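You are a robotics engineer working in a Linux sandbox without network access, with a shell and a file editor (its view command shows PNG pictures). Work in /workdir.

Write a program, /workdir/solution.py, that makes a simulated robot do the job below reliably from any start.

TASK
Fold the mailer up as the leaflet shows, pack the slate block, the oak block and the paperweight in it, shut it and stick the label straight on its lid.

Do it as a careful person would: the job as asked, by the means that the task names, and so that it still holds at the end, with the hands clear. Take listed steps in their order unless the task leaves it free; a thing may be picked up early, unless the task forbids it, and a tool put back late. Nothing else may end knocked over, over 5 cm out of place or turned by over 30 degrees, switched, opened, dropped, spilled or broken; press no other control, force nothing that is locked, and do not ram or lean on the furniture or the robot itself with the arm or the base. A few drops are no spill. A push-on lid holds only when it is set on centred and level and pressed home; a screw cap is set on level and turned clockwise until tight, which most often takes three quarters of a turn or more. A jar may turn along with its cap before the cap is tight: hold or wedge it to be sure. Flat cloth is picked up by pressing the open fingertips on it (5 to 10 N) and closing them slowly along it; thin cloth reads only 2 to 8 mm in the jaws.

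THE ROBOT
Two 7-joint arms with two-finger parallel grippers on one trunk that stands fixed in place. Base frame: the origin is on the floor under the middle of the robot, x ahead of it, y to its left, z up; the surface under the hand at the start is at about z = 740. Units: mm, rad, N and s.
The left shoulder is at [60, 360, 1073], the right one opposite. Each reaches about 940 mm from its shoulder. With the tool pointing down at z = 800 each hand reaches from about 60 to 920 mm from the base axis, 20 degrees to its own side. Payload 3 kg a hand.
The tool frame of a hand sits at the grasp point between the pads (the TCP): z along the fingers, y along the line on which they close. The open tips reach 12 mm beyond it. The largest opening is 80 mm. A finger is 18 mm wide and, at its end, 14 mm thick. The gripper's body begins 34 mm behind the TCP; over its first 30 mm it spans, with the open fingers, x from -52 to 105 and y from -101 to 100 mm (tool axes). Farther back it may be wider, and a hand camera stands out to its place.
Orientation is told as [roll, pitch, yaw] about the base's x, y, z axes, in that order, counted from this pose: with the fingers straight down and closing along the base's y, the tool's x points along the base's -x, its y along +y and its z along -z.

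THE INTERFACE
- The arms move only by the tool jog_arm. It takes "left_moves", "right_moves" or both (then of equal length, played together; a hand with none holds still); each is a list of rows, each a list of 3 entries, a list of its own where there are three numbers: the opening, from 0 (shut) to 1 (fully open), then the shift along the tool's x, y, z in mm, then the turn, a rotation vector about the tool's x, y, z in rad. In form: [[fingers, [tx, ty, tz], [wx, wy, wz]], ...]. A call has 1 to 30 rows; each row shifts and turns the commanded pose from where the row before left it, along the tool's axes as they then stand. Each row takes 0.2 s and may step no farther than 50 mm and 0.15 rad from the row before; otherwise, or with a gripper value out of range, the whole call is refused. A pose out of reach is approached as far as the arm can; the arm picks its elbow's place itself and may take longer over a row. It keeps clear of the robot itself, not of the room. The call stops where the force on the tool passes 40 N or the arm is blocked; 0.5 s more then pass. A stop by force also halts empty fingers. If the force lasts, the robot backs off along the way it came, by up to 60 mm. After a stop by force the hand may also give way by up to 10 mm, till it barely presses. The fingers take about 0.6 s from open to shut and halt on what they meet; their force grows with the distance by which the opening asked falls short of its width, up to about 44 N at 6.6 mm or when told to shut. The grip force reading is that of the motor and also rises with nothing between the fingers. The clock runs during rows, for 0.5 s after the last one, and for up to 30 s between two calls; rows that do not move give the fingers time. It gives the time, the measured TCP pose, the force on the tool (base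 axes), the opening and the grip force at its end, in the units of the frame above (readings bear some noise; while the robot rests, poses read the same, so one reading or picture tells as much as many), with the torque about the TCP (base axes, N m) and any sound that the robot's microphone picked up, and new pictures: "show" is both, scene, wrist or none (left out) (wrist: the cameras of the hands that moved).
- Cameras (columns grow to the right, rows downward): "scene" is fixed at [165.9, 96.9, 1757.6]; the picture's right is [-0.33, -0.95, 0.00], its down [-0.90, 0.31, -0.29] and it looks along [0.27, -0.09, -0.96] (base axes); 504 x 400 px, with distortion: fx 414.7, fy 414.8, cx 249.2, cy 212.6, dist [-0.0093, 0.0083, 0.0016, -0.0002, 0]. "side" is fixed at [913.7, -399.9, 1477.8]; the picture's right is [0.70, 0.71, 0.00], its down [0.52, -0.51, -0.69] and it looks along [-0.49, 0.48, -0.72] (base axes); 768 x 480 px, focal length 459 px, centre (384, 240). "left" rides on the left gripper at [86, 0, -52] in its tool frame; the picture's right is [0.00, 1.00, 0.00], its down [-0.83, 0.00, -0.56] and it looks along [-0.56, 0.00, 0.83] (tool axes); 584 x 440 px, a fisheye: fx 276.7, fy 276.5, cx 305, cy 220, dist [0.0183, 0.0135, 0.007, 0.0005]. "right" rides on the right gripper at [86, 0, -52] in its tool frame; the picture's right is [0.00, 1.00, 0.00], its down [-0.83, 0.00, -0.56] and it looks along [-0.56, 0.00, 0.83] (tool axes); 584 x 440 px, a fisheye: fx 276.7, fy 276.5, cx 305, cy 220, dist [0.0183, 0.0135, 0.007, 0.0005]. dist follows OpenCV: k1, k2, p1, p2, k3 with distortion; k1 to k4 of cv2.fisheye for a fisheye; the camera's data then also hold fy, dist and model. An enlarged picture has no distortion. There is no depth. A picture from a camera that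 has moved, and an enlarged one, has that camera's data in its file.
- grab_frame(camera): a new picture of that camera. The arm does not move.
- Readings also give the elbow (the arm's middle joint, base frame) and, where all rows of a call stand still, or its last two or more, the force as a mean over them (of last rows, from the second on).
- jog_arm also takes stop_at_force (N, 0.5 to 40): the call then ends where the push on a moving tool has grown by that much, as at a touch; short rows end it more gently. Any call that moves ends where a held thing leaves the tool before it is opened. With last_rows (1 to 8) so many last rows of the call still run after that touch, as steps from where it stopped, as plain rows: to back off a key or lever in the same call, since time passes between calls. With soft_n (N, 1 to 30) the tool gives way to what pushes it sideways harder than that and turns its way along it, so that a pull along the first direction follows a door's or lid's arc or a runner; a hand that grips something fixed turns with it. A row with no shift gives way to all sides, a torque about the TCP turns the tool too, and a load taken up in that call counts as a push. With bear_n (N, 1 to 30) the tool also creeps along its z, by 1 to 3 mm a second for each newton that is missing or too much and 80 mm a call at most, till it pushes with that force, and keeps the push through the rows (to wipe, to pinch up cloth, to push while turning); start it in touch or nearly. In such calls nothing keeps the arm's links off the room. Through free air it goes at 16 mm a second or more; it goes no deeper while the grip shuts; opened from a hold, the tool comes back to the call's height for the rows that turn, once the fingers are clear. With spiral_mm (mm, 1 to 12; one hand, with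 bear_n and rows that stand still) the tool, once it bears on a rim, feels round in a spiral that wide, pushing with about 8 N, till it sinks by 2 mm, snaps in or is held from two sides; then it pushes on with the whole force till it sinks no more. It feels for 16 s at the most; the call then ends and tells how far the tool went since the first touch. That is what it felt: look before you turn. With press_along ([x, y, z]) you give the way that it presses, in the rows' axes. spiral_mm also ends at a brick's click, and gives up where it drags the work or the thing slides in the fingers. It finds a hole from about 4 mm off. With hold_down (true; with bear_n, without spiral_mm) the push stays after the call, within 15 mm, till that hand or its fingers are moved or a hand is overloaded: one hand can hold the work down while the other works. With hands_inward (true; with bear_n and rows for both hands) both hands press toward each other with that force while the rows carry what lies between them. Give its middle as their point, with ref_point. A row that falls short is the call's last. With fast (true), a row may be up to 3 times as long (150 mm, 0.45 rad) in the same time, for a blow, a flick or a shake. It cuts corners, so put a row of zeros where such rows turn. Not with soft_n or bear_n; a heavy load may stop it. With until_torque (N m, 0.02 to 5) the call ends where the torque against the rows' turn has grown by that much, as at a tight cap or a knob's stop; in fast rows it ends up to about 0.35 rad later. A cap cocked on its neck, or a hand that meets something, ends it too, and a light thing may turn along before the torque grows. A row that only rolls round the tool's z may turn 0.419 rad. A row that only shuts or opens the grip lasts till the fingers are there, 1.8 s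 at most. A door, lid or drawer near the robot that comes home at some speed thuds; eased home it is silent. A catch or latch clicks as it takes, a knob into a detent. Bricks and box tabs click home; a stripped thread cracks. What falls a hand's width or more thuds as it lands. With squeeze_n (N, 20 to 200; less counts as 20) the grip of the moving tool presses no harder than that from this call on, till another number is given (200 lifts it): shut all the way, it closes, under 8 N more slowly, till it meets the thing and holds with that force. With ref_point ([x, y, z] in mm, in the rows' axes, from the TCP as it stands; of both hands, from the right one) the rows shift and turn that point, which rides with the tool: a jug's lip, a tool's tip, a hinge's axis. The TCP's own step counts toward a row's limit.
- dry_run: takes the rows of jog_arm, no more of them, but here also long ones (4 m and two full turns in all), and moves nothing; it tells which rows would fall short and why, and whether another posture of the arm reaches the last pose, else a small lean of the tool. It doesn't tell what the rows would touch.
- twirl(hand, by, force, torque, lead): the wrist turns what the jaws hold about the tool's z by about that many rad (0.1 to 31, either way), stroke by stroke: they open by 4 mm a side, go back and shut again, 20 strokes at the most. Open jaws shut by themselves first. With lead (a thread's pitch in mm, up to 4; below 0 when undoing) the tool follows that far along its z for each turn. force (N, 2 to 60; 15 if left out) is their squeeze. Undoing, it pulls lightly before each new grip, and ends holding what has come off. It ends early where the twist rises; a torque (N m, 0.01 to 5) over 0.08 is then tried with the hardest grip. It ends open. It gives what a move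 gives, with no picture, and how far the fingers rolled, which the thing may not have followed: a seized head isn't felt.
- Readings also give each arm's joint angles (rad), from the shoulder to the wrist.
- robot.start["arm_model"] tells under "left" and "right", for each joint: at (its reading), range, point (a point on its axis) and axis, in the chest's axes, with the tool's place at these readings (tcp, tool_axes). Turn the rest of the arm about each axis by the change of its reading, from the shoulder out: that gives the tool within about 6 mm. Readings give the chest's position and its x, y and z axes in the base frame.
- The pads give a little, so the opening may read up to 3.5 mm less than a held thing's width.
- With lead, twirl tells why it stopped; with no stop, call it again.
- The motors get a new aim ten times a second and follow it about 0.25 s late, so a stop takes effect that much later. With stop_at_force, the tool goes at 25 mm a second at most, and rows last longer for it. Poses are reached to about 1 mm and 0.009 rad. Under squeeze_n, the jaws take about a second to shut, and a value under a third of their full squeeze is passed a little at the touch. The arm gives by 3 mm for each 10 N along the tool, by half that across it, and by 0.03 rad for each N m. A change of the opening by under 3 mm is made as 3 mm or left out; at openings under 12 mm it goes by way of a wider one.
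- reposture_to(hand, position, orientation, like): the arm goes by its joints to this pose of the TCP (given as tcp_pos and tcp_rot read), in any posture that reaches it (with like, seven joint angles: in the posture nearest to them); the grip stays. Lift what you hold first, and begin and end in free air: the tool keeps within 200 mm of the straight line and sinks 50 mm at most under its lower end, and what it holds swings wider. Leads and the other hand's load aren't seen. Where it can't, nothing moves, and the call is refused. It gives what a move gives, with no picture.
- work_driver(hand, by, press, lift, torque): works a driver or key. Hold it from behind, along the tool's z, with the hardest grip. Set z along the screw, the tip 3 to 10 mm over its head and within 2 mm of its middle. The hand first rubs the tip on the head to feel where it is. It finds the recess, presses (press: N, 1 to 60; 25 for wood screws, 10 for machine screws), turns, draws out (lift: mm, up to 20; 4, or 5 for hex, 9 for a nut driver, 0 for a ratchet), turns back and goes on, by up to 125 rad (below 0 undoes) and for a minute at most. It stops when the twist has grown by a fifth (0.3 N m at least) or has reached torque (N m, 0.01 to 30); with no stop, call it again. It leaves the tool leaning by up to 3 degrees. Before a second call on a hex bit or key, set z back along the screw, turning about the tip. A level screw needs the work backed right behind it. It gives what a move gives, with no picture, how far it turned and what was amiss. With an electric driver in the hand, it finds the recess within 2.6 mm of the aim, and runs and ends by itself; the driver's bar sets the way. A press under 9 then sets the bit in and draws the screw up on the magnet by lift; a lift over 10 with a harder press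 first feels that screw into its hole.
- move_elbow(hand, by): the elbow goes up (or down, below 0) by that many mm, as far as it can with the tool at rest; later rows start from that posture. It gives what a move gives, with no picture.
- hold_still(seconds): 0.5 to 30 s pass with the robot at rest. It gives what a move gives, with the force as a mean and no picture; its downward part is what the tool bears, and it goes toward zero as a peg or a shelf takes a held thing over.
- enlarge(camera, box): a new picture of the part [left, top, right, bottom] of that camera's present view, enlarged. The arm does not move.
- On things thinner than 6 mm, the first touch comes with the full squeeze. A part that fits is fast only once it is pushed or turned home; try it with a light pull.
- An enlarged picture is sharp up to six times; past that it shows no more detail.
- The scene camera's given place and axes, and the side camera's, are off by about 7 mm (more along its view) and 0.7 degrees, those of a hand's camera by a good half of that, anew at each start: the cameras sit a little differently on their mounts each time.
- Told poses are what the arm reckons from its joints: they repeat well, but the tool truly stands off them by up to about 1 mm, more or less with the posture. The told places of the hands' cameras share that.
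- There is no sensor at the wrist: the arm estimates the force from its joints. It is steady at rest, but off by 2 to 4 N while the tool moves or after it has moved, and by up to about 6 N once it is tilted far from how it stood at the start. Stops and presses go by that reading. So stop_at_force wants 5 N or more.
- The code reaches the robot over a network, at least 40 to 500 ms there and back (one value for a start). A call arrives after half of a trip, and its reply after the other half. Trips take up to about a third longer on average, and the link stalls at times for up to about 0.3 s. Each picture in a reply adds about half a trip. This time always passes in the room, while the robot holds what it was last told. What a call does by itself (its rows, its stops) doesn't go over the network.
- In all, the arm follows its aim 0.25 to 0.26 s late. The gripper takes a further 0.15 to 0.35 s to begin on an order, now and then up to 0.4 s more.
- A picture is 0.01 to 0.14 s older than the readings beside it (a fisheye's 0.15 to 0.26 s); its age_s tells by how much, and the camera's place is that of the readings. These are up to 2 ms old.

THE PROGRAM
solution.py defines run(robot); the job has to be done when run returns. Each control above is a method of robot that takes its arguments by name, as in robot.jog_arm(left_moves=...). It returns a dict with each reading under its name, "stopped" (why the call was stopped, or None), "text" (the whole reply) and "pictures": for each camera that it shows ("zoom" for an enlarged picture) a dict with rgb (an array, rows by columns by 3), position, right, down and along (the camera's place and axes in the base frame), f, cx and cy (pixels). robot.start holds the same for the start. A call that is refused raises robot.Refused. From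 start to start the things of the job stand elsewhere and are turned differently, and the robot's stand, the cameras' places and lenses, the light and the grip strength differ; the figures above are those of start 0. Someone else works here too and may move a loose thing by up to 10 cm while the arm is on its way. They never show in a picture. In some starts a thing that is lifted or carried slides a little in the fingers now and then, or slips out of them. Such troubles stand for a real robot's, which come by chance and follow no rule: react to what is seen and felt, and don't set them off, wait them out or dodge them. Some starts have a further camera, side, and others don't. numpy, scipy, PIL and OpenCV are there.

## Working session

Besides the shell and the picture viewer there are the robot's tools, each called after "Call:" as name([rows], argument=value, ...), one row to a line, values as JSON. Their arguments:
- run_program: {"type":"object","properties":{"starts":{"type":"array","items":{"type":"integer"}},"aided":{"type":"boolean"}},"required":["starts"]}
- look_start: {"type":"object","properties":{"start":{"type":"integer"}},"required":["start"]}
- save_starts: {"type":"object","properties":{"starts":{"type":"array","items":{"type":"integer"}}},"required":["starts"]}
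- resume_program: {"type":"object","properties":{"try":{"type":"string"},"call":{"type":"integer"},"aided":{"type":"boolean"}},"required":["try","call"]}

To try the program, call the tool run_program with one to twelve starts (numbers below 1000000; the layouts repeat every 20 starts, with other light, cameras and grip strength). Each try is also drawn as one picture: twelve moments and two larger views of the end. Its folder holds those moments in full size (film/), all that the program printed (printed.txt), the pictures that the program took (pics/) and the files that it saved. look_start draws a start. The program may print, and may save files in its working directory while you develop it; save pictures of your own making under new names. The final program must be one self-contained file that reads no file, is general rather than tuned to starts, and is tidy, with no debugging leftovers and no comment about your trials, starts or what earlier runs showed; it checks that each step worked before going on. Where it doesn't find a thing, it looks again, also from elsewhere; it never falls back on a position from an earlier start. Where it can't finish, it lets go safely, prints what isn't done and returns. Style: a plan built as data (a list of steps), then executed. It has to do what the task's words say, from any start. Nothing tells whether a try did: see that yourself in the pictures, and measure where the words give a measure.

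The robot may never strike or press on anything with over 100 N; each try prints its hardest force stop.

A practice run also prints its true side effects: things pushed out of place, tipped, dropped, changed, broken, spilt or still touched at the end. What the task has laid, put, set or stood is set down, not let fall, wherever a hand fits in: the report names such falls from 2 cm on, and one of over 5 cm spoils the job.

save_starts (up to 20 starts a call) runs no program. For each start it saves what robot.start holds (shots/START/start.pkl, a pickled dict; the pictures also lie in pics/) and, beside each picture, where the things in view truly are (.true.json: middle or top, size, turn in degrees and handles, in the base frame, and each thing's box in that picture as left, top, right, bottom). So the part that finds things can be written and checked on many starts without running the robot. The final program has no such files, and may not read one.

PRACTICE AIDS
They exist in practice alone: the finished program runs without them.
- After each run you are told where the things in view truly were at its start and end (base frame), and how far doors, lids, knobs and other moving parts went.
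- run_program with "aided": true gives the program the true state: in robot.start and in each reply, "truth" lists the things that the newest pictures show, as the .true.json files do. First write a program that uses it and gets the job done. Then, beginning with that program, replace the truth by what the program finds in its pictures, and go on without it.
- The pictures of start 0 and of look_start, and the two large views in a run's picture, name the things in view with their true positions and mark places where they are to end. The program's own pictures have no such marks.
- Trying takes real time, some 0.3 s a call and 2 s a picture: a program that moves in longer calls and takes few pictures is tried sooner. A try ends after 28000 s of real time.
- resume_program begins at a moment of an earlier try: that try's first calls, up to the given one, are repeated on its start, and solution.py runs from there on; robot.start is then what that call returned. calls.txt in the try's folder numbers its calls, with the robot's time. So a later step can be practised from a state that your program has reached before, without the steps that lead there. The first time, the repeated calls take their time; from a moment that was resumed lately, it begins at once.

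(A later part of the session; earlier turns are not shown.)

Call:
run_program(starts=[300,301,302,303,304,305,306,307,308,309,310,311])

```text
start 300: the program ran to its end; ended at 1580 s after 763 calls; force stops 1, the hardest at 40 N; side effects: none; picture: runs/115_start300/film.png
truly, at the start (base frame, mm): mailer middle [357.0, 135.0, 741.0], turned -65.0 degrees; slate block middle [608.0, -68.0, 748.0], turned -150.0 degrees; mailer inside top [360.0, 136.0, 743.0], turned -65.0 degrees; oak block middle [707.0, -151.0, 748.0], turned -143.0 degrees; paperweight middle [514.0, -224.0, 749.0], turned -55.0 degrees; label middle [548.0, 406.0, 815.0], turned -72.0 degrees; label feeder middle [586.0, 419.0, 777.0], turned -72.0 degrees; mailer tuck flap middle [582.0, 238.0, 741.0], turned to -0.0 degrees (shut 90.0, open 0.0); mailer lid middle [510.0, 205.0, 741.0], turned to -0.0 degrees (shut 90.0, open 0.0); mailer left lid wing middle [465.0, 301.0, 741.0], turned to 0.0 degrees (shut 90.0, open 0.0); mailer back wall middle [434.0, 170.0, 741.0], turned to -0.0 degrees (shut 90.0, open 0.0); mailer left back ear middle [386.0, 272.0, 741.0], turned to 0.0 degrees (shut 90.0, open 0.0); mailer right lid wing middle [554.0, 107.0, 741.0], turned to 0.0 degrees (shut 90.0, open 0.0); mailer right back ear middle [479.0, 67.0, 741.0], turned to 0.0 degrees (shut 90.0, open 0.0); lamp plug middle [690.0, -460.0, 932.0], turned 0.0 degrees; mailer left outer wall middle [304.0, 250.0, 741.0], turned to -0.0 degrees (shut 90.0, open 0.0)
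truly, at the end (base frame, mm): mailer middle [481.0, 33.0, 741.0], turned -85.0 degrees; slate block middle [470.0, 83.0, 751.0], turned -175.0 degrees; mailer inside top [485.0, 33.0, 743.0], turned -85.0 degrees; oak block middle [473.0, 43.0, 751.0], turned -175.0 degrees; paperweight middle [477.0, -4.0, 752.0], turned 5.0 degrees; label middle [481.0, 16.0, 808.0], turned -85.0 degrees; polishing cloth middle [385.0, -504.0, 861.0], its own corners [[286.0, -397.0, 861.0], [275.0, -591.0, 861.0], [472.0, -604.0, 862.0], [483.0, -410.0, 862.0]], 100% lying open; silver polish tin lid middle [555.0, -500.0, 879.0], turned -90.0 degrees; silver polish tin middle [555.0, -500.0, 870.0], turned -90.0 degrees; mailer left wall top middle [474.0, 122.0, 808.0], turned to 93.5 degrees (shut 90.0, open 0.0); label feeder middle [587.0, 419.0, 777.0], turned -72.0 degrees; lamp plug middle [690.0, -460.0, 932.0], turned 0.0 degrees; mailer left outer wall middle [474.0, 126.0, 775.0], turned to 89.6 degrees (shut 90.0, open 0.0); mailer right wall top middle [489.0, -57.0, 808.0], turned to 93.5 degrees (shut 90.0, open 0.0); mailer left lid wing middle [476.0, 115.0, 782.0], turned to 89.0 degrees (shut 90.0, open 0.0); mailer left front ear middle [445.0, 120.0, 774.0], turned to 89.5 degrees (shut 90.0, open 0.0)
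truly, parts that move: mailer tuck flap turns from 90 (shut) to 0 (open) degrees: -0 at the start, -2.4 to 115.7 on the way, 88.1 at the end; mailer lid turns from 90 (shut) to 0 (open) degrees: -0 at the start, -5 to 91.5 on the way, 91.5 at the end; mailer left lid wing turns from 90 (shut) to 0 (open) degrees: 0 at the start, -1.3 to 91.4 on the way, 89 at the end; mailer back wall turns from 90 (shut) to 0 (open) degrees: -0 at the start, -0.2 to 91.1 on the way, 91 at the end; mailer left back ear turns from 90 (shut) to 0 (open) degrees: 0 at the start, -1.1 to 161.1 on the way, 89.5 at the end; mailer right lid wing turns from 90 (shut) to 0 (open) degrees: 0 at the start, -7.6 to 90.2 on the way, 88.1 at the end; mailer right back ear turns from 90 (shut) to 0 (open) degrees: 0 at the start, -6.7 to 145.8 on the way, 89.5 at the end; mailer left outer wall turns from 90 (shut) to 0 (open) degrees: -0 at the start, -1.3 to 90.5 on the way, 89.6 at the end

start 301: the program ran to its end; ended at 1311 s after 678 calls; force stops 1, the hardest at 40 N; side effects: none; picture: runs/115_start301/film.png
truly, at the start (base frame, mm): mailer middle [612.0, 166.0, 741.0], turned 177.0 degrees; slate block middle [634.0, -288.0, 748.0], turned 50.0 degrees; mailer inside top [612.0, 162.0, 743.0], turned 177.0 degrees; oak block middle [725.0, -261.0, 748.0], turned -24.0 degrees; paperweight middle [569.0, -191.0, 749.0], turned 28.0 degrees; label middle [641.0, 435.0, 815.0], turned -90.0 degrees; mailer right front ear middle [504.0, 255.0, 741.0], turned to -0.0 degrees (shut 90.0, open 0.0); mailer front wall middle [616.0, 250.0, 741.0], turned to 0.0 degrees (shut 90.0, open 0.0); mailer right outer wall middle [485.0, 172.0, 741.0], turned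 to -0.0 degrees (shut 90.0, open 0.0); mailer right wall top middle [448.0, 174.0, 741.0], turned to -0.0 degrees (shut 90.0, open 0.0); mailer right inner wall middle [413.0, 176.0, 741.0], turned to -0.0 degrees (shut 90.0, open 0.0); mailer right back ear middle [495.0, 88.0, 741.0], turned to 0.0 degrees (shut 90.0, open 0.0); mailer back wall middle [608.0, 81.0, 741.0], turned to -0.0 degrees (shut 90.0, open 0.0); mailer tuck flap middle [599.0, -82.0, 741.0], turned to -0.0 degrees (shut 90.0, open 0.0); mailer left front ear middle [729.0, 244.0, 741.0], turned to -0.0 degrees (shut 90.0, open 0.0); mailer left outer wall middle [739.0, 159.0, 741.0], turned to -0.0 degrees (shut 90.0, open 0.0)
truly, at the end (base frame, mm): mailer middle [458.0, 34.0, 741.0], turned -92.0 degrees; slate block middle [454.0, 87.0, 751.0], turned 178.0 degrees; mailer inside top [462.0, 34.0, 743.0], turned -92.0 degrees; oak block middle [455.0, 47.0, 751.0], turned -2.0 degrees; paperweight middle [453.0, -3.0, 752.0], turned -2.0 degrees; label middle [456.0, 17.0, 808.0], turned -92.0 degrees; polishing cloth middle [485.0, -504.0, 861.0], its own corners [[386.0, -397.0, 861.0], [375.0, -591.0, 861.0], [572.0, -604.0, 862.0], [583.0, -410.0, 862.0]], 100% lying open; mailer left wall top middle [461.0, 124.0, 808.0], turned to 92.8 degrees (shut 90.0, open 0.0); mailer right wall top middle [455.0, -56.0, 808.0], turned to 92.8 degrees (shut 90.0, open 0.0); mailer left outer wall middle [461.0, 127.0, 775.0], turned to 89.6 degrees (shut 90.0, open 0.0); mailer left lid wing middle [463.0, 117.0, 782.0], turned to 88.1 degrees (shut 90.0, open 0.0); mailer left front ear middle [432.0, 125.0, 774.0], turned to 89.5 degrees (shut 90.0, open 0.0); mailer left inner wall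 middle [461.0, 121.0, 776.0], turned to 87.6 degrees (shut 90.0, open 0.0); mailer left back ear middle [489.0, 123.0, 773.0], turned to 89.5 degrees (shut 90.0, open 0.0); silver polish tin lid middle [655.0, -500.0, 879.0], turned -90.0 degrees; silver polish tin middle [655.0, -500.0, 870.0], turned -90.0 degrees
truly, parts that move: mailer right front ear turns from 90 (shut) to 0 (open) degrees: -0 at the start, -12.6 to 155.2 on the way, 89.5 at the end; mailer front wall turns from 90 (shut) to 0 (open) degrees: 0 at the start, 0 to 141.1 on the way, 89.3 at the end; mailer right outer wall turns from 90 (shut) to 0 (open) degrees: -0 at the start, -0 to 90.4 on the way, 89.6 at the end; mailer right wall top turns from 90 (shut) to 0 (open) degrees: -0 at the start, -0 to 95 on the way, 92.8 at the end; mailer right inner wall turns from 90 (shut) to 0 (open) degrees: -0 at the start, -0 to 110.9 on the way, 87.5 at the end; mailer right back ear turns from 90 (shut) to 0 (open) degrees: 0 at the start, -1.2 to 145.6 on the way, 89.5 at the end; mailer back wall turns from 90 (shut) to 0 (open) degrees: -0 at the start, -0.2 to 91.2 on the way, 91.1 at the end; mailer tuck flap turns from 90 (shut) to 0 (open) degrees: -0 at the start, -0.4 to 115.4 on the way, 88.1 at the end

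start 302: the program ran to its end; ended at 1258 s after 616 calls; force stops 0; side effects: none; picture: runs/115_start302/film.png
truly, at the start (base frame, mm): mailer middle [471.0, 0.0, 741.0], turned -68.0 degrees; slate block middle [669.0, -121.0, 748.0], turned -83.0 degrees; mailer inside top [475.0, 2.0, 743.0], turned -68.0 degrees; oak block middle [579.0, -265.0, 748.0], turned 3.0 degrees; paperweight middle [421.0, -274.0, 749.0], turned -80.0 degrees; label middle [689.0, 335.0, 815.0], turned -80.0 degrees; polishing cloth middle [485.0, -504.0, 861.0], its own corners [[386.0, -397.0, 861.0], [375.0, -591.0, 861.0], [572.0, -604.0, 862.0], [583.0, -410.0, 862.0]], 100% lying open; mailer right inner wall middle [547.0, -185.0, 741.0], turned to -0.0 degrees (shut 90.0, open 0.0); mailer right wall top middle [533.0, -152.0, 741.0], turned to -0.0 degrees (shut 90.0, open 0.0); mailer right front ear middle [436.0, -136.0, 741.0], turned to -0.0 degrees (shut 90.0, open 0.0); mailer right outer wall middle [519.0, -117.0, 741.0], turned to -0.0 degrees (shut 90.0, open 0.0); mailer left lid wing middle [586.0, 162.0, 741.0], turned to 0.0 degrees (shut 90.0, open 0.0); mailer left back ear middle [506.0, 136.0, 741.0], turned to 0.0 degrees (shut 90.0, open 0.0); silver polish tin lid middle [655.0, -500.0, 879.0], turned -90.0 degrees; silver polish tin middle [655.0, -500.0, 870.0], turned -90.0 degrees; mailer left inner wall middle [396.0, 185.0, 741.0], turned to -0.0 degrees (shut 90.0, open 0.0)
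truly, at the end (base frame, mm): mailer middle [519.0, 74.0, 741.0], turned -85.0 degrees; slate block middle [508.0, 125.0, 751.0], turned -175.0 degrees; mailer inside top [523.0, 75.0, 743.0], turned -85.0 degrees; oak block middle [512.0, 86.0, 751.0], turned 5.0 degrees; paperweight middle [519.0, 39.0, 752.0], turned 6.0 degrees; label middle [520.0, 62.0, 808.0], turned -85.0 degrees; polishing cloth middle [485.0, -504.0, 861.0], its own corners [[386.0, -397.0, 861.0], [375.0, -591.0, 861.0], [572.0, -604.0, 862.0], [583.0, -410.0, 862.0]], 100% lying open; mailer left wall top middle [511.0, 164.0, 808.0], turned to 92.6 degrees (shut 90.0, open 0.0); mailer left front ear middle [482.0, 161.0, 774.0], turned to 89.5 degrees (shut 90.0, open 0.0); mailer left outer wall middle [511.0, 167.0, 775.0], turned to 89.6 degrees (shut 90.0, open 0.0); mailer left lid wing middle [514.0, 157.0, 782.0], turned to 88.1 degrees (shut 90.0, open 0.0); mailer left inner wall middle [511.0, 161.0, 776.0], turned to 87.8 degrees (shut 90.0, open 0.0); mailer left back ear middle [539.0, 167.0, 773.0], turned to 89.5 degrees (shut 90.0, open 0.0); silver polish tin lid middle [655.0, -500.0, 879.0], turned -90.0 degrees; silver polish tin middle [655.0, -500.0, 870.0], turned -90.0 degrees; mailer lid middle [520.0, 74.0, 806.0], turned to 91.5 degrees (shut 90.0, open 0.0)
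truly, parts that move: mailer right inner wall turns from 90 (shut) to 0 (open) degrees: -0 at the start, -0 to 110.9 on the way, 87 at the end; mailer right wall top turns from 90 (shut) to 0 (open) degrees: -0 at the start, -0 to 95 on the way, 93.4 at the end; mailer right front ear turns from 90 (shut) to 0 (open) degrees: -0 at the start, -9.5 to 158.7 on the way, 89.5 at the end; mailer right outer wall turns from 90 (shut) to 0 (open) degrees: -0 at the start, -0 to 90.4 on the way, 89.6 at the end; mailer left lid wing turns from 90 (shut) to 0 (open) degrees: 0 at the start, -1.3 to 90.6 on the way, 88.1 at the end; mailer left back ear turns from 90 (shut) to 0 (open) degrees: 0 at the start, -6.1 to 161.2 on the way, 89.5 at the end; mailer left inner wall turns from 90 (shut) to 0 (open) degrees: -0 at the start, -0 to 109.1 on the way, 87.8 at the end; mailer left wall top turns from 90 (shut) to 0 (open) degrees: -0 at the start, -0.6 to 99 on the way, 92.6 at the end

start 303: the program ran to its end; ended at 1409 s after 733 calls; force stops 0; side effects: none; picture: runs/115_start303/film.png
truly, at the start (base frame, mm): mailer middle [644.0, 215.0, 741.0], turned -35.0 degrees; slate block middle [705.0, -178.0, 748.0], turned -93.0 degrees; mailer inside top [646.0, 218.0, 743.0], turned -35.0 degrees; oak block middle [508.0, 22.0, 748.0], turned 2.0 degrees; paperweight middle [458.0, -54.0, 749.0], turned 125.0 degrees; label middle [565.0, 516.0, 815.0], turned -92.0 degrees; mailer left inner wall middle [480.0, 329.0, 741.0], turned to -0.0 degrees (shut 90.0, open 0.0); mailer left wall top middle [510.0, 309.0, 741.0], turned to -0.0 degrees (shut 90.0, open 0.0); mailer front wall middle [596.0, 146.0, 741.0], turned to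 0.0 degrees (shut 90.0, open 0.0); mailer left outer wall middle [540.0, 288.0, 741.0], turned to -0.0 degrees (shut 90.0, open 0.0); mailer left front ear middle [504.0, 211.0, 741.0], turned to -0.0 degrees (shut 90.0, open 0.0); polishing cloth middle [485.0, -404.0, 861.0], its own corners [[386.0, -297.0, 861.0], [375.0, -491.0, 861.0], [572.0, -504.0, 862.0], [583.0, -310.0, 862.0]], 100% lying open; mailer right front ear middle [689.0, 82.0, 741.0], turned to -0.0 degrees (shut 90.0, open 0.0); mailer left back ear middle [599.0, 348.0, 741.0], turned to 0.0 degrees (shut 90.0, open 0.0); silver polish tin lid middle [655.0, -400.0, 879.0], turned -90.0 degrees; silver polish tin middle [655.0, -400.0, 870.0], turned -90.0 degrees
truly, at the end (base frame, mm): mailer middle [538.0, 137.0, 741.0], turned -101.0 degrees; slate block middle [540.0, 188.0, 751.0], turned -11.0 degrees; mailer inside top [542.0, 136.0, 743.0], turned -101.0 degrees; oak block middle [535.0, 148.0, 751.0], turned -11.0 degrees; paperweight middle [526.0, 101.0, 752.0], turned 170.0 degrees; label middle [535.0, 121.0, 808.0], turned -101.0 degrees; polishing cloth middle [485.0, -404.0, 861.0], its own corners [[386.0, -297.0, 861.0], [375.0, -491.0, 861.0], [572.0, -504.0, 862.0], [583.0, -310.0, 862.0]], 100% lying open; mailer left wall top middle [554.0, 225.0, 808.0], turned to 91.9 degrees (shut 90.0, open 0.0); silver polish tin lid middle [655.0, -400.0, 879.0], turned -90.0 degrees; silver polish tin middle [655.0, -400.0, 870.0], turned -90.0 degrees; mailer left front ear middle [526.0, 230.0, 774.0], turned to 89.5 degrees (shut 90.0, open 0.0); mailer left lid wing middle [555.0, 217.0, 782.0], turned to 88.4 degrees (shut 90.0, open 0.0); battery middle [478.0, -561.0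, 891.0], turned -90.0 degrees; mailer left outer wall middle [555.0, 228.0, 775.0], turned to 89.6 degrees (shut 90.0, open 0.0); mailer left inner wall middle [554.0, 222.0, 776.0], turned to 88.2 degrees (shut 90.0, open 0.0); mailer lid middle [538.0, 136.0, 806.0], turned to 91.5 degrees (shut 90.0, open 0.0)
truly, parts that move: mailer left inner wall turns from 90 (shut) to 0 (open) degrees: -0 at the start, -0 to 109.6 on the way, 88.2 at the end; mailer left wall top turns from 90 (shut) to 0 (open) degrees: -0 at the start, -0 to 99 on the way, 91.9 at the end; mailer front wall turns from 90 (shut) to 0 (open) degrees: 0 at the start, 0 to 136.7 on the way, 89.5 at the end; mailer left outer wall turns from 90 (shut) to 0 (open) degrees: -0 at the start, -0.6 to 90.5 on the way, 89.6 at the end; mailer left front ear turns from 90 (shut) to 0 (open) degrees: -0 at the start, -3.9 to 161 on the way, 89.5 at the end; mailer right front ear turns from 90 (shut) to 0 (open) degrees: -0 at the start, -3.9 to 158 on the way, 89.5 at the end; mailer left back ear turns from 90 (shut) to 0 (open) degrees: 0 at the start, -1.3 to 160.7 on the way, 89.5 at the end; mailer left lid wing turns from 90 (shut) to 0 (open) degrees: 0 at the start, -5.6 to 91.3 on the way, 88.4 at the end

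start 304: the program ran to its end; ended at 1533 s after 693 calls; force stops 0; side effects: none; picture: runs/115_start304/film.png
truly, at the start (base frame, mm): mailer middle [358.0, 77.0, 741.0], turned -74.0 degrees; slate block middle [545.0, -211.0, 748.0], turned -137.0 degrees; mailer inside top [361.0, 78.0, 743.0], turned -74.0 degrees; oak block middle [641.0, -278.0, 748.0], turned 62.0 degrees; paperweight middle [608.0, -115.0, 749.0], turned -73.0 degrees; label middle [566.0, 387.0, 815.0], turned -122.0 degrees; silver polish tin lid middle [555.0, -500.0, 879.0], turned -90.0 degrees; silver polish tin middle [555.0, -500.0, 870.0], turned -90.0 degrees; lamp plug middle [690.0, -460.0, 932.0], turned 0.0 degrees; polishing cloth middle [385.0, -504.0, 861.0], its own corners [[286.0, -397.0, 861.0], [275.0, -591.0, 861.0], [472.0, -604.0, 862.0], [483.0, -410.0, 862.0]], 100% lying open; mailer right inner wall middle [413.0, -115.0, 741.0], turned to -0.0 degrees (shut 90.0, open 0.0); mailer left lid wing middle [489.0, 226.0, 741.0], turned to 0.0 degrees (shut 90.0, open 0.0); mailer left back ear middle [406.0, 208.0, 741.0], turned to 0.0 degrees (shut 90.0, open 0.0); mailer right wall top middle [403.0, -80.0, 741.0], turned to -0.0 degrees (shut 90.0, open 0.0); label feeder middle [600.0, 366.0, 777.0], turned -122.0 degrees; mailer left outer wall middle [322.0, 199.0, 741.0], turned to -0.0 degrees (shut 90.0, open 0.0)
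truly, at the end (base frame, mm): mailer middle [474.0, -3.0, 741.0], turned -86.0 degrees; slate block middle [465.0, 47.0, 751.0], turned -177.0 degrees; mailer inside top [478.0, -3.0, 743.0], turned -86.0 degrees; oak block middle [466.0, 7.0, 751.0], turned -177.0 degrees; paperweight middle [471.0, -39.0, 752.0], turned -177.0 degrees; label middle [473.0, -18.0, 808.0], turned -87.0 degrees; polishing cloth middle [385.0, -504.0, 861.0], its own corners [[286.0, -397.0, 861.0], [275.0, -591.0, 861.0], [472.0, -604.0, 862.0], [483.0, -410.0, 862.0]], 100% lying open; silver polish tin lid middle [555.0, -500.0, 879.0], turned -90.0 degrees; silver polish tin middle [555.0, -500.0, 870.0], turned -90.0 degrees; mailer right wall top middle [480.0, -93.0, 808.0], turned to 94.0 degrees (shut 90.0, open 0.0); label feeder middle [600.0, 366.0, 777.0], turned -122.0 degrees; lamp plug middle [690.0, -460.0, 932.0], turned 0.0 degrees; mailer left wall top middle [469.0, 87.0, 808.0], turned to 92.8 degrees (shut 90.0, open 0.0); mailer right front ear middle [451.0, -95.0, 774.0], turned to 89.8 degrees (shut 90.0, open 0.0); mailer right outer wall middle [480.0, -97.0, 775.0], turned to 89.6 degrees (shut 90.0, open 0.0); mailer right lid wing middle [482.0, -86.0, 782.0], turned to 88.5 degrees (shut 90.0, open 0.0)
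truly, parts that move: mailer right inner wall turns from 90 (shut) to 0 (open) degrees: -0 at the start, -0 to 112 on the way, 86 at the end; mailer left lid wing turns from 90 (shut) to 0 (open) degrees: 0 at the start, -7.8 to 92.2 on the way, 88.8 at the end; mailer left back ear turns from 90 (shut) to 0 (open) degrees: 0 at the start, -1.1 to 161.2 on the way, 89.5 at the end; mailer right wall top turns from 90 (shut) to 0 (open) degrees: -0 at the start, -0.6 to 95 on the way, 94 at the end; mailer left outer wall turns from 90 (shut) to 0 (open) degrees: -0 at the start, -0.8 to 90.5 on the way, 89.6 at the end; mailer left wall top turns from 90 (shut) to 0 (open) degrees: -0 at the start, -0.1 to 99 on the way, 92.8 at the end; mailer left inner wall turns from 90 (shut) to 0 (open) degrees: -0 at the start, -0 to 108.1 on the way, 86.8 at the end; mailer right outer wall turns from 90 (shut) to 0 (open) degrees: -0 at the start, -0 to 90.4 on the way, 89.6 at the end

start 305: the program ran to its end; ended at 1562 s after 719 calls; force stops 0; side effects: none; picture: runs/115_start305/film.png
truly, at the start (base frame, mm): mailer middle [543.0, 164.0, 741.0], turned -99.0 degrees; slate block middle [696.0, -118.0, 748.0], turned -97.0 degrees; mailer inside top [547.0, 163.0, 743.0], turned -99.0 degrees; oak block middle [619.0, -36.0, 748.0], turned -175.0 degrees; paperweight middle [474.0, -141.0, 749.0], turned 60.0 degrees; label middle [720.0, 420.0, 815.0], turned -122.0 degrees; mailer left front ear middle [479.0, 289.0, 741.0], turned to -0.0 degrees (shut 90.0, open 0.0); mailer right lid wing middle [691.0, 31.0, 741.0], turned to 0.0 degrees (shut 90.0, open 0.0); mailer left outer wall middle [564.0, 289.0, 741.0], turned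 to -0.0 degrees (shut 90.0, open 0.0); mailer right back ear middle [607.0, 39.0, 741.0], turned to 0.0 degrees (shut 90.0, open 0.0); mailer right inner wall middle [510.0, -33.0, 741.0], turned to -0.0 degrees (shut 90.0, open 0.0); mailer left wall top middle [570.0, 326.0, 741.0], turned to -0.0 degrees (shut 90.0, open 0.0); mailer front wall middle [459.0, 178.0, 741.0], turned to 0.0 degrees (shut 90.0, open 0.0); mailer right wall top middle [516.0, 3.0, 741.0], turned to -0.0 degrees (shut 90.0, open 0.0); mailer left inner wall middle [576.0, 361.0, 741.0], turned to -0.0 degrees (shut 90.0, open 0.0); mailer right outer wall middle [522.0, 39.0, 741.0], turned to -0.0 degrees (shut 90.0, open 0.0)
truly, at the end (base frame, mm): mailer middle [533.0, 82.0, 741.0], turned -89.0 degrees; slate block middle [525.0, 134.0, 751.0], turned -179.0 degrees; mailer inside top [537.0, 82.0, 743.0], turned -89.0 degrees; oak block middle [526.0, 94.0, 751.0], turned 1.0 degrees; paperweight middle [528.0, 46.0, 752.0], turned -179.0 degrees; label middle [529.0, 67.0, 808.0], turned -84.0 degrees; polishing cloth middle [485.0, -454.0, 861.0], its own corners [[386.0, -347.0, 861.0], [375.0, -541.0, 861.0], [572.0, -554.0, 862.0], [583.0, -360.0, 862.0]], 100% lying open; mailer left wall top middle [531.0, 172.0, 808.0], turned to 93.2 degrees (shut 90.0, open 0.0); silver polish tin lid middle [655.0, -450.0, 879.0], turned -90.0 degrees; mailer left front ear middle [502.0, 171.0, 774.0], turned to 89.5 degrees (shut 90.0, open 0.0); silver polish tin middle [655.0, -450.0, 870.0], turned -90.0 degrees; mailer left lid wing middle [533.0, 165.0, 782.0], turned to 88.1 degrees (shut 90.0, open 0.0); mailer left outer wall middle [531.0, 175.0, 775.0], turned to 89.6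 degrees (shut 90.0, open 0.0); mailer left inner wall middle [531.0, 169.0, 775.0], turned to 87.2 degrees (shut 90.0, open 0.0); mailer left back ear middle [560.0, 172.0, 773.0], turned to 89.5 degrees (shut 90.0, open 0.0); mailer lid middle [533.0, 82.0, 806.0], turned to 91.5 degrees (shut 90.0, open 0.0)
truly, parts that move: mailer left front ear turns from 90 (shut) to 0 (open) degrees: -0 at the start, -11.4 to 160.8 on the way, 89.5 at the end; mailer right lid wing turns from 90 (shut) to 0 (open) degrees: 0 at the start, -7.6 to 89.6 on the way, 88.1 at the end; mailer left outer wall turns from 90 (shut) to 0 (open) degrees: -0 at the start, -1.2 to 90.5 on the way, 89.6 at the end; mailer right back ear turns from 90 (shut) to 0 (open) degrees: 0 at the start, -1.1 to 146.2 on the way, 89.5 at the end; mailer right inner wall turns from 90 (shut) to 0 (open) degrees: -0 at the start, -0 to 110.2 on the way, 87.2 at the end; mailer left wall top turns from 90 (shut) to 0 (open) degrees: -0 at the start, -0.7 to 99 on the way, 93.2 at the end; mailer front wall turns from 90 (shut) to 0 (open) degrees: 0 at the start, 0 to 140.5 on the way, 89.4 at the end; mailer right wall top turns from 90 (shut) to 0 (open) degrees: -0 at the start, -0 to 95 on the way, 93.1 at the end

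start 306: the program ran to its end; ended at 1444 s after 661 calls; force stops 0; side effects: none; picture: runs/115_start306/film.png
truly, at the start (base frame, mm): mailer middle [562.0, 141.0, 741.0], turned -55.0 degrees; slate block middle [675.0, -179.0, 748.0], turned -86.0 degrees; mailer inside top [565.0, 143.0, 743.0], turned -55.0 degrees; oak block middle [785.0, -316.0, 748.0], turned -102.0 degrees; paperweight middle [612.0, -241.0, 749.0], turned -172.0 degrees; label middle [742.0, 436.0, 815.0], turned -100.0 degrees; mailer left outer wall middle [489.0, 245.0, 741.0], turned to -0.0 degrees (shut 90.0, open 0.0); mailer left wall top middle [468.0, 275.0, 741.0], turned to -0.0 degrees (shut 90.0, open 0.0); mailer left front ear middle [429.0, 185.0, 741.0], turned to -0.0 degrees (shut 90.0, open 0.0); mailer left inner wall middle [447.0, 304.0, 741.0], turned to -0.0 degrees (shut 90.0, open 0.0); mailer left back ear middle [565.0, 281.0, 741.0], turned to 0.0 degrees (shut 90.0, open 0.0); mailer front wall middle [492.0, 92.0, 741.0], turned to 0.0 degrees (shut 90.0, open 0.0); mailer right front ear middle [558.0, 1.0, 741.0], turned to -0.0 degrees (shut 90.0, open 0.0); mailer back wall middle [631.0, 190.0, 741.0], turned to -0.0 degrees (shut 90.0, open 0.0); mailer left lid wing middle [638.0, 324.0, 741.0], turned to 0.0 degrees (shut 90.0, open 0.0); polishing cloth middle [485.0, -504.0, 861.0], its own corners [[386.0, -397.0, 861.0], [375.0, -591.0, 861.0], [572.0, -604.0, 862.0], [583.0, -410.0, 862.0]], 100% lying open
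truly, at the end (base frame, mm): mailer middle [460.0, 34.0, 741.0], turned -82.0 degrees; slate block middle [448.0, 85.0, 751.0], turned 8.0 degrees; mailer inside top [464.0, 35.0, 743.0], turned -82.0 degrees; oak block middle [452.0, 46.0, 751.0], turned 9.0 degrees; paperweight middle [459.0, -2.0, 752.0], turned -172.0 degrees; label middle [454.0, 20.0, 808.0], turned -77.0 degrees; polishing cloth middle [485.0, -504.0, 861.0], its own corners [[386.0, -397.0, 861.0], [375.0, -591.0, 861.0], [572.0, -604.0, 862.0], [583.0, -410.0, 862.0]], 100% lying open; mailer left wall top middle [447.0, 124.0, 808.0], turned to 92.4 degrees (shut 90.0, open 0.0); mailer left outer wall middle [446.0, 127.0, 775.0], turned to 89.6 degrees (shut 90.0, open 0.0); mailer left lid wing middle [450.0, 117.0, 782.0], turned to 88.1 degrees (shut 90.0, open 0.0); mailer right wall top middle [473.0, -55.0, 808.0], turned to 94.1 degrees (shut 90.0, open 0.0); mailer left inner wall middle [447.0, 120.0, 776.0], turned to 87.9 degrees (shut 90.0, open 0.0); mailer left back ear middle [475.0, 128.0, 773.0], turned to 89.5 degrees (shut 90.0, open 0.0); mailer left front ear middle [418.0, 119.0, 774.0], turned to 89.5 degrees (shut 90.0, open 0.0); silver polish tin lid middle [655.0, -500.0, 879.0], turned -90.0 degrees; silver polish tin middle [655.0, -500.0, 870.0], turned -90.0 degrees
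truly, parts that move: mailer left outer wall turns from 90 (shut) to 0 (open) degrees: -0 at the start, -0.7 to 90.5 on the way, 89.6 at the end; mailer left wall top turns from 90 (shut) to 0 (open) degrees: -0 at the start, -0.1 to 99 on the way, 92.4 at the end; mailer left front ear turns from 90 (shut) to 0 (open) degrees: -0 at the start, -9.2 to 160.2 on the way, 89.5 at the end; mailer left inner wall turns from 90 (shut) to 0 (open) degrees: -0 at the start, -0 to 111.6 on the way, 87.9 at the end; mailer left back ear turns from 90 (shut) to 0 (open) degrees: 0 at the start, -1.1 to 161.3 on the way, 89.5 at the end; mailer front wall turns from 90 (shut) to 0 (open) degrees: 0 at the start, 0 to 139.5 on the way, 89.3 at the end; mailer right front ear turns from 90 (shut) to 0 (open) degrees: -0 at the start, -9.2 to 156 on the way, 89.5 at the end; mailer back wall turns from 90 (shut) to 0 (open) degrees: -0 at the start, -0.2 to 91.1 on the way, 91 at the end

start 307: the program ran to its end; ended at 1481 s after 727 calls; force stops 0; side effects: none; picture: runs/115_start307/film.png
truly, at the start (base frame, mm): mailer middle [611.0, 207.0, 742.0], turned -100.0 degrees; slate block middle [701.0, -182.0, 748.0], turned -124.0 degrees; mailer inside top [615.0, 207.0, 743.0], turned -100.0 degrees; oak block middle [681.0, -299.0, 748.0], turned -125.0 degrees; paperweight middle [767.0, -47.0, 749.0], turned -128.0 degrees; label middle [755.0, 388.0, 815.0], turned -102.0 degrees; mailer left front ear middle [548.0, 333.0, 742.0], turned to -0.0 degrees (shut 90.0, open 0.0); mailer front wall middle [527.0, 222.0, 742.0], turned to 0.0 degrees (shut 90.0, open 0.0); mailer left outer wall middle [633.0, 332.0, 742.0], turned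 to -0.0 degrees (shut 90.0, open 0.0); mailer left wall top middle [639.0, 369.0, 742.0], turned to 0.0 degrees (shut 90.0, open 0.0); polishing cloth middle [585.0, -505.0, 861.0], its own corners [[486.0, -397.0, 861.0], [475.0, -591.0, 861.0], [672.0, -604.0, 862.0], [683.0, -410.0, 862.0]], 100% lying open; mailer left inner wall middle [645.0, 404.0, 741.0], turned to 0.0 degrees (shut 90.0, open 0.0); mailer left back ear middle [713.0, 304.0, 742.0], turned to 0.0 degrees (shut 90.0, open 0.0); mailer right front ear middle [509.0, 111.0, 742.0], turned to -0.0 degrees (shut 90.0, open 0.0); silver polish tin lid middle [755.0, -500.0, 879.0], turned -90.0 degrees; mailer back wall middle [695.0, 193.0, 742.0], turned to -0.0 degrees (shut 90.0, open 0.0)
truly, at the end (base frame, mm): mailer middle [541.0, 27.0, 741.0], turned -72.0 degrees; slate block middle [518.0, 74.0, 751.0], turned -162.0 degrees; mailer inside top [545.0, 28.0, 743.0], turned -72.0 degrees; oak block middle [529.0, 36.0, 751.0], turned 18.0 degrees; paperweight middle [544.0, -10.0, 752.0], turned -162.0 degrees; label middle [545.0, 9.0, 808.0], turned -71.0 degrees; polishing cloth middle [585.0, -505.0, 861.0], its own corners [[486.0, -397.0, 861.0], [475.0, -591.0, 861.0], [672.0, -604.0, 862.0], [683.0, -410.0, 862.0]], 100% lying open; mailer left wall top middle [514.0, 113.0, 808.0], turned to 93.5 degrees (shut 90.0, open 0.0); mailer left outer wall middle [513.0, 116.0, 775.0], turned to 89.6 degrees (shut 90.0, open 0.0); mailer left lid wing middle [518.0, 106.0, 782.0], turned to 88.8 degrees (shut 90.0, open 0.0); mailer left front ear middle [486.0, 104.0, 774.0], turned to 89.5 degrees (shut 90.0, open 0.0); mailer left inner wall middle [515.0, 109.0, 775.0], turned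 to 86.1 degrees (shut 90.0, open 0.0); mailer left back ear middle [541.0, 121.0, 773.0], turned to 89.5 degrees (shut 90.0, open 0.0); mailer right wall top middle [569.0, -59.0, 808.0], turned to 93.3 degrees (shut 90.0, open 0.0); mailer right front ear middle [541.0, -68.0, 774.0], turned to 89.5 degrees (shut 90.0, open 0.0); mailer right outer wall middle [570.0, -62.0, 775.0], turned to 89.6 degrees (shut 90.0, open 0.0)
truly, parts that move: mailer left front ear turns from 90 (shut) to 0 (open) degrees: -0 at the start, -12 to 160.9 on the way, 89.5 at the end; mailer front wall turns from 90 (shut) to 0 (open) degrees: 0 at the start, 0 to 140.8 on the way, 89.4 at the end; mailer left outer wall turns from 90 (shut) to 0 (open) degrees: -0 at the start, -0.2 to 90.5 on the way, 89.6 at the end; mailer left wall top turns from 90 (shut) to 0 (open) degrees: 0 at the start, -0.6 to 99.1 on the way, 93.5 at the end; mailer left inner wall turns from 90 (shut) to 0 (open) degrees: 0 at the start, 0 to 108.6 on the way, 86.1 at the end; mailer left back ear turns from 90 (shut) to 0 (open) degrees: 0 at the start, -3.8 to 160.5 on the way, 89.5 at the end; mailer right front ear turns from 90 (shut) to 0 (open) degrees: -0 at the start, -12 to 155.3 on the way, 89.5 at the end; mailer back wall turns from 90 (shut) to 0 (open) degrees: -0 at the start, -0.2 to 91.1 on the way, 90.8 at the end

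start 308: the program ran to its end; ended at 535 s after 282 calls; force stops 1, the hardest at 40 N; side effects: none; picture: runs/115_start308/film.png
truly, at the start (base frame, mm): mailer middle [555.0, 78.0, 741.0], turned -90.0 degrees; slate block middle [777.0, -94.0, 748.0], turned -9.0 degrees; mailer inside top [559.0, 78.0, 743.0], turned -90.0 degrees; oak block middle [777.0, -162.0, 748.0], turned 4.0 degrees; paperweight middle [607.0, -241.0, 749.0], turned -11.0 degrees; label middle [692.0, 383.0, 815.0], turned -107.0 degrees; label feeder middle [731.0, 371.0, 777.0], turned -107.0 degrees; mailer left inner wall middle [557.0, 278.0, 741.0], turned to -0.0 degrees (shut 90.0, open 0.0); mailer left wall top middle [556.0, 242.0, 741.0], turned to -0.0 degrees (shut 90.0, open 0.0); lamp plug middle [790.0, -460.0, 932.0], turned 0.0 degrees; mailer left back ear middle [640.0, 190.0, 741.0], turned to 0.0 degrees (shut 90.0, open 0.0); mailer left outer wall middle [556.0, 205.0, 741.0], turned to -0.0 degrees (shut 90.0, open 0.0); mailer left lid wing middle [724.0, 183.0, 741.0], turned to 0.0 degrees (shut 90.0, open 0.0); silver polish tin lid middle [655.0, -500.0, 879.0], turned -90.0 degrees; silver polish tin middle [655.0, -500.0, 870.0], turned -90.0 degrees; mailer left front ear middle [473.0, 191.0, 741.0], turned to -0.0 degrees (shut 90.0, open 0.0)
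truly, at the end (base frame, mm): mailer middle [552.0, 36.0, 774.0], turned -85.0 degrees; slate block middle [706.0, -251.0, 748.0], turned 0.0 degrees; mailer inside top [556.0, 37.0, 773.0], turned -85.0 degrees; oak block middle [706.0, -150.0, 748.0], turned 0.0 degrees; paperweight middle [607.0, -241.0, 749.0], turned -11.0 degrees; label middle [692.0, 383.0, 815.0], turned -107.0 degrees; polishing cloth middle [485.0, -504.0, 861.0], its own corners [[386.0, -397.0, 861.0], [375.0, -591.0, 861.0], [572.0, -604.0, 862.0], [583.0, -410.0, 862.0]], 100% lying open; mailer left front ear middle [519.0, 147.0, 833.0], turned to -0.8 degrees (shut 90.0, open 0.0); mailer left inner wall middle [537.0, 236.0, 774.0], turned to 0.3 degrees (shut 90.0, open 0.0); mailer left wall top middle [540.0, 200.0, 774.0], turned to -0.4 degrees (shut 90.0, open 0.0); mailer right inner wall middle [568.0, -163.0, 774.0], turned to 0.5 degrees (shut 90.0, open 0.0); mailer left outer wall middle [542.0, 163.0, 774.0], turned to 0.3 degrees (shut 90.0, open 0.0); silver polish tin lid middle [655.0, -500.0, 879.0], turned -90.0 degrees; mailer right wall top middle [565.0, -127.0, 774.0], turned to 0.4 degrees (shut 90.0, open 0.0); mailer right front ear middle [555.0, -52.0, 822.0], turned to 93.9 degrees (shut 90.0, open 0.0); silver polish tin middle [655.0, -500.0, 870.0], turned -90.0 degrees
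truly, parts that move: mailer left inner wall turns from 90 (shut) to 0 (open) degrees: -0 at the start, -0 to 1.2 on the way, 0.3 at the end; mailer left wall top turns from 90 (shut) to 0 (open) degrees: -0 at the start, -0.6 to 1.7 on the way, -0.4 at the end; mailer left back ear turns from 90 (shut) to 0 (open) degrees: 0 at the start, -6.2 to 0 on the way, -1.3 at the end; mailer left outer wall turns from 90 (shut) to 0 (open) degrees: -0 at the start, -0.1 to 2.7 on the way, 0.3 at the end; mailer left lid wing turns from 90 (shut) to 0 (open) degrees: 0 at the start, 0 to 0 on the way, -0 at the end; mailer left front ear turns from 90 (shut) to 0 (open) degrees: -0 at the start, -9.4 to -0 on the way, -0.8 at the end; mailer right inner wall turns from 90 (shut) to 0 (open) degrees: -0 at the start, -0 to 1 on the way, 0.5 at the end; mailer right wall top turns from 90 (shut) to 0 (open) degrees: -0 at the start, -0 to 0.9 on the way, 0.4 at the end
Stopped: the mailer is not to be seen standing on the table. Not done: raise the front wall, raise the right side, roll the right side in, fold the left ears in, raise the left side, roll the left side in, pack the slate block, pack the oak block, pack the paperweight, crease the tuck, crease the lid, crease the left wing, crease the right wing, put the wings in, shut the lid, lay the label on, press the label down

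start 309: the program ran to its end; ended at 1598 s after 784 calls; force stops 1, the hardest at 40 N; side effects: none; picture: runs/115_start309/film.png
truly, at the start (base frame, mm): mailer middle [356.0, 194.0, 741.0], turned -97.0 degrees; slate block middle [605.0, -1.0, 748.0], turned -135.0 degrees; mailer inside top [360.0, 193.0, 743.0], turned -97.0 degrees; oak block middle [422.0, -136.0, 748.0], turned 94.0 degrees; paperweight middle [514.0, -164.0, 749.0], turned 42.0 degrees; label middle [449.0, 459.0, 815.0], turned -52.0 degrees; label feeder middle [480.0, 484.0, 777.0], turned -52.0 degrees; mailer right lid wing middle [509.0, 67.0, 741.0], turned to 0.0 degrees (shut 90.0, open 0.0); mailer right back ear middle [425.0, 71.0, 741.0], turned to 0.0 degrees (shut 90.0, open 0.0); mailer right inner wall middle [331.0, -5.0, 741.0], turned to -0.0 degrees (shut 90.0, open 0.0); mailer right wall top middle [336.0, 31.0, 741.0], turned to -0.0 degrees (shut 90.0, open 0.0); mailer right outer wall middle [340.0, 68.0, 741.0], turned to -0.0 degrees (shut 90.0, open 0.0); mailer left lid wing middle [536.0, 278.0, 741.0], turned to 0.0 degrees (shut 90.0, open 0.0); mailer left back ear middle [453.0, 295.0, 741.0], turned to 0.0 degrees (shut 90.0, open 0.0); mailer left inner wall middle [382.0, 392.0, 741.0], turned to -0.0 degrees (shut 90.0, open 0.0); mailer left wall top middle [377.0, 356.0, 741.0], turned to -0.0 degrees (shut 90.0, open 0.0)
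truly, at the end (base frame, mm): mailer middle [478.0, 72.0, 741.0], turned -85.0 degrees; slate block middle [465.0, 123.0, 751.0], turned 4.0 degrees; mailer inside top [482.0, 72.0, 743.0], turned -85.0 degrees; oak block middle [469.0, 84.0, 751.0], turned -175.0 degrees; paperweight middle [473.0, 36.0, 752.0], turned -174.0 degrees; label middle [476.0, 56.0, 808.0], turned -85.0 degrees; silver polish tin lid middle [505.0, -400.0, 879.0], turned -90.0 degrees; silver polish tin middle [505.0, -400.0, 870.0], turned -90.0 degrees; polishing cloth middle [335.0, -404.0, 861.0], its own corners [[236.0, -297.0, 861.0], [225.0, -491.0, 861.0], [422.0, -504.0, 862.0], [433.0, -310.0, 862.0]], 100% lying open; lamp plug middle [640.0, -360.0, 932.0], turned 0.0 degrees; mailer left wall top middle [469.0, 162.0, 808.0], turned to 93.0 degrees (shut 90.0, open 0.0); mailer left lid wing middle [472.0, 155.0, 782.0], turned to 88.1 degrees (shut 90.0, open 0.0); mailer left outer wall middle [469.0, 165.0, 775.0], turned to 89.6 degrees (shut 90.0, open 0.0); mailer left front ear middle [440.0, 159.0, 774.0], turned to 89.5 degrees (shut 90.0, open 0.0); mailer left inner wall middle [470.0, 159.0, 776.0], turned to 87.4 degrees (shut 90.0, open 0.0); label feeder middle [480.0, 484.0, 777.0], turned -52.0 degrees
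truly, parts that move: mailer right lid wing turns from 90 (shut) to 0 (open) degrees: 0 at the start, -1.3 to 91.5 on the way, 88.1 at the end; mailer right back ear turns from 90 (shut) to 0 (open) degrees: 0 at the start, -1.1 to 146.2 on the way, 89.5 at the end; mailer right inner wall turns from 90 (shut) to 0 (open) degrees: -0 at the start, -0 to 112.7 on the way, 87 at the end; mailer right wall top turns from 90 (shut) to 0 (open) degrees: -0 at the start, -0 to 95 on the way, 93.4 at the end; mailer right outer wall turns from 90 (shut) to 0 (open) degrees: -0 at the start, -0 to 90.4 on the way, 89.6 at the end; mailer left lid wing turns from 90 (shut) to 0 (open) degrees: 0 at the start, -8.9 to 93.4 on the way, 88.1 at the end; mailer left back ear turns from 90 (shut) to 0 (open) degrees: 0 at the start, -5.8 to 161.3 on the way, 89.5 at the end; mailer left inner wall turns from 90 (shut) to 0 (open) degrees: -0 at the start, -0 to 110.9 on the way, 87.4 at the end

start 310: the program ran to its end; ended at 1235 s after 620 calls; force stops 0; side effects: none; picture: runs/115_start310/film.png
truly, at the start (base frame, mm): mailer middle [387.0, 94.0, 741.0], turned -128.0 degrees; slate block middle [683.0, -135.0, 748.0], turned 97.0 degrees; mailer inside top [390.0, 92.0, 743.0], turned -128.0 degrees; oak block middle [537.0, -265.0, 748.0], turned 153.0 degrees; paperweight middle [552.0, -171.0, 749.0], turned 69.0 degrees; label middle [621.0, 342.0, 815.0], turned -64.0 degrees; lamp plug middle [690.0, -460.0, 932.0], turned 0.0 degrees; label feeder middle [658.0, 359.0, 777.0], turned -64.0 degrees; silver polish tin lid middle [555.0, -500.0, 879.0], turned -90.0 degrees; silver polish tin middle [555.0, -500.0, 870.0],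 turned -90.0 degrees; mailer left inner wall middle [509.0, 252.0, 741.0], turned to -0.0 degrees (shut 90.0, open 0.0); mailer left wall top middle [487.0, 224.0, 741.0], turned to -0.0 degrees (shut 90.0, open 0.0); mailer left back ear middle [522.0, 132.0, 741.0], turned to 0.0 degrees (shut 90.0, open 0.0); mailer left outer wall middle [464.0, 194.0, 741.0], turned to -0.0 degrees (shut 90.0, open 0.0); mailer left lid wing middle [585.0, 75.0, 741.0], turned to 0.0 degrees (shut 90.0, open 0.0); mailer left front ear middle [390.0, 234.0, 741.0], turned to -0.0 degrees (shut 90.0, open 0.0)
truly, at the end (base frame, mm): mailer middle [500.0, 26.0, 741.0], turned -75.0 degrees; slate block middle [483.0, 75.0, 751.0], turned 15.0 degrees; mailer inside top [504.0, 27.0, 743.0], turned -75.0 degrees; oak block middle [491.0, 36.0, 751.0], turned -165.0 degrees; paperweight middle [507.0, -11.0, 752.0], turned 15.0 degrees; label middle [501.0, 9.0, 808.0], turned -75.0 degrees; polishing cloth middle [385.0, -504.0, 861.0], its own corners [[286.0, -397.0, 861.0], [275.0, -591.0, 861.0], [472.0, -604.0, 862.0], [483.0, -410.0, 862.0]], 100% lying open; silver polish tin lid middle [555.0, -500.0, 879.0], turned -90.0 degrees; silver polish tin middle [555.0, -500.0, 870.0], turned -90.0 degrees; mailer left wall top middle [476.0, 113.0, 808.0], turned to 92.6 degrees (shut 90.0, open 0.0); lamp plug middle [690.0, -460.0, 932.0], turned 0.0 degrees; mailer right wall top middle [523.0, -61.0, 808.0], turned to 93.1 degrees (shut 90.0, open 0.0); mailer left outer wall middle [475.0, 116.0, 775.0], turned to 89.6 degrees (shut 90.0, open 0.0); mailer left lid wing middle [480.0, 106.0, 782.0], turned to 88.1 degrees (shut 90.0, open 0.0); mailer left inner wall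 middle [477.0, 110.0, 776.0], turned to 87.8 degrees (shut 90.0, open 0.0); mailer left back ear middle [503.0, 120.0, 773.0], turned to 89.5 degrees (shut 90.0, open 0.0)
truly, parts that move: mailer left inner wall turns from 90 (shut) to 0 (open) degrees: -0 at the start, -0.1 to 108.9 on the way, 87.8 at the end; mailer left wall top turns from 90 (shut) to 0 (open) degrees: -0 at the start, -0.2 to 99 on the way, 92.6 at the end; mailer left back ear turns from 90 (shut) to 0 (open) degrees: 0 at the start, -1.2 to 160.8 on the way, 89.5 at the end; mailer left outer wall turns from 90 (shut) to 0 (open) degrees: -0 at the start, -1.1 to 90.5 on the way, 89.6 at the end; mailer left lid wing turns from 90 (shut) to 0 (open) degrees: 0 at the start, -1.3 to 90.6 on the way, 88.1 at the end; mailer left front ear turns from 90 (shut) to 0 (open) degrees: -0 at the start, -9.5 to 160.9 on the way, 89.5 at the end; mailer tuck flap turns from 90 (shut) to 0 (open) degrees: -0 at the start, -0 to 117.2 on the way, 88.1 at the end; mailer right lid wing turns from 90 (shut) to 0 (open) degrees: 0 at the start, -9.4 to 89 on the way, 88.7 at the end

start 311: the program ran to its end; ended at 1656 s after 786 calls; force stops 0; side effects: none; picture: runs/115_start311/film.png
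truly, at the start (base frame, mm): mailer middle [351.0, 243.0, 741.0], turned -115.0 degrees; slate block middle [422.0, -46.0, 748.0], turned -8.0 degrees; mailer inside top [354.0, 242.0, 743.0], turned -115.0 degrees; oak block middle [520.0, -85.0, 748.0], turned -6.0 degrees; paperweight middle [509.0, 26.0, 749.0], turned -40.0 degrees; label middle [536.0, 454.0, 815.0], turned -116.0 degrees; mailer left outer wall middle [404.0, 359.0, 741.0], turned to -0.0 degrees (shut 90.0, open 0.0); mailer left wall top middle [419.0, 392.0, 741.0], turned to -0.0 degrees (shut 90.0, open 0.0); label feeder middle [573.0, 436.0, 777.0], turned -116.0 degrees; mailer left back ear middle [473.0, 311.0, 741.0], turned to 0.0 degrees (shut 90.0, open 0.0); mailer left inner wall middle [434.0, 425.0, 741.0], turned to -0.0 degrees (shut 90.0, open 0.0); mailer left front ear middle [322.0, 381.0, 741.0], turned to -0.0 degrees (shut 90.0, open 0.0); mailer left lid wing middle [548.0, 270.0, 741.0], turned to 0.0 degrees (shut 90.0, open 0.0); mailer back wall middle [428.0, 208.0, 741.0], turned to -0.0 degrees (shut 90.0, open 0.0); mailer front wall middle [274.0, 279.0, 741.0], turned to 0.0 degrees (shut 90.0, open 0.0); mailer lid middle [504.0, 173.0, 741.0], turned to -0.0 degrees (shut 90.0, open 0.0)
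truly, at the end (base frame, mm): mailer middle [449.0, 131.0, 741.0], turned -87.0 degrees; slate block middle [441.0, 183.0, 751.0], turned 3.0 degrees; mailer inside top [453.0, 131.0, 743.0], turned -87.0 degrees; oak block middle [443.0, 144.0, 751.0], turned 3.0 degrees; paperweight middle [447.0, 95.0, 752.0], turned 3.0 degrees; label middle [448.0, 118.0, 808.0], turned -88.0 degrees; silver polish tin lid middle [505.0, -400.0, 879.0], turned -90.0 degrees; silver polish tin middle [505.0, -400.0, 870.0], turned -90.0 degrees; polishing cloth middle [335.0, -404.0, 861.0], its own corners [[236.0, -297.0, 861.0], [225.0, -491.0, 861.0], [422.0, -504.0, 862.0], [433.0, -310.0, 862.0]], 100% lying open; lamp plug middle [640.0, -360.0, 932.0], turned 0.0 degrees; mailer left wall top middle [445.0, 221.0, 808.0], turned to 92.9 degrees (shut 90.0, open 0.0); mailer left lid wing middle [447.0, 213.0, 782.0], turned to 88.7 degrees (shut 90.0, open 0.0); mailer left outer wall middle [444.0, 224.0, 775.0], turned to 89.6 degrees (shut 90.0, open 0.0); mailer left inner wall middle [445.0, 217.0, 776.0], turned to 86.8 degrees (shut 90.0, open 0.0); mailer left front ear middle [415.0, 219.0, 774.0], turned to 89.5 degrees (shut 90.0, open 0.0); mailer left back ear middle [473.0, 222.0, 773.0], turned to 89.5 degrees (shut 90.0, open 0.0)
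truly, parts that move: mailer left outer wall turns from 90 (shut) to 0 (open) degrees: -0 at the start, -0.7 to 90.5 on the way, 89.6 at the end; mailer left wall top turns from 90 (shut) to 0 (open) degrees: -0 at the start, -0 to 99.1 on the way, 92.9 at the end; mailer left back ear turns from 90 (shut) to 0 (open) degrees: 0 at the start, -1.2 to 160.9 on the way, 89.5 at the end; mailer left inner wall turns from 90 (shut) to 0 (open) degrees: -0 at the start, -0 to 107.4 on the way, 86.8 at the end; mailer left front ear turns from 90 (shut) to 0 (open) degrees: -0 at the start, -8.9 to 160.5 on the way, 89.5 at the end; mailer left lid wing turns from 90 (shut) to 0 (open) degrees: 0 at the start, -1.3 to 90.9 on the way, 88.7 at the end; mailer back wall turns from 90 (shut) to 0 (open) degrees: -0 at the start, -0.2 to 91.2 on the way, 91.1 at the end; mailer front wall turns from 90 (shut) to 0 (open) degrees: 0 at the start, 0 to 139.3 on the way, 89.3 at the end
```

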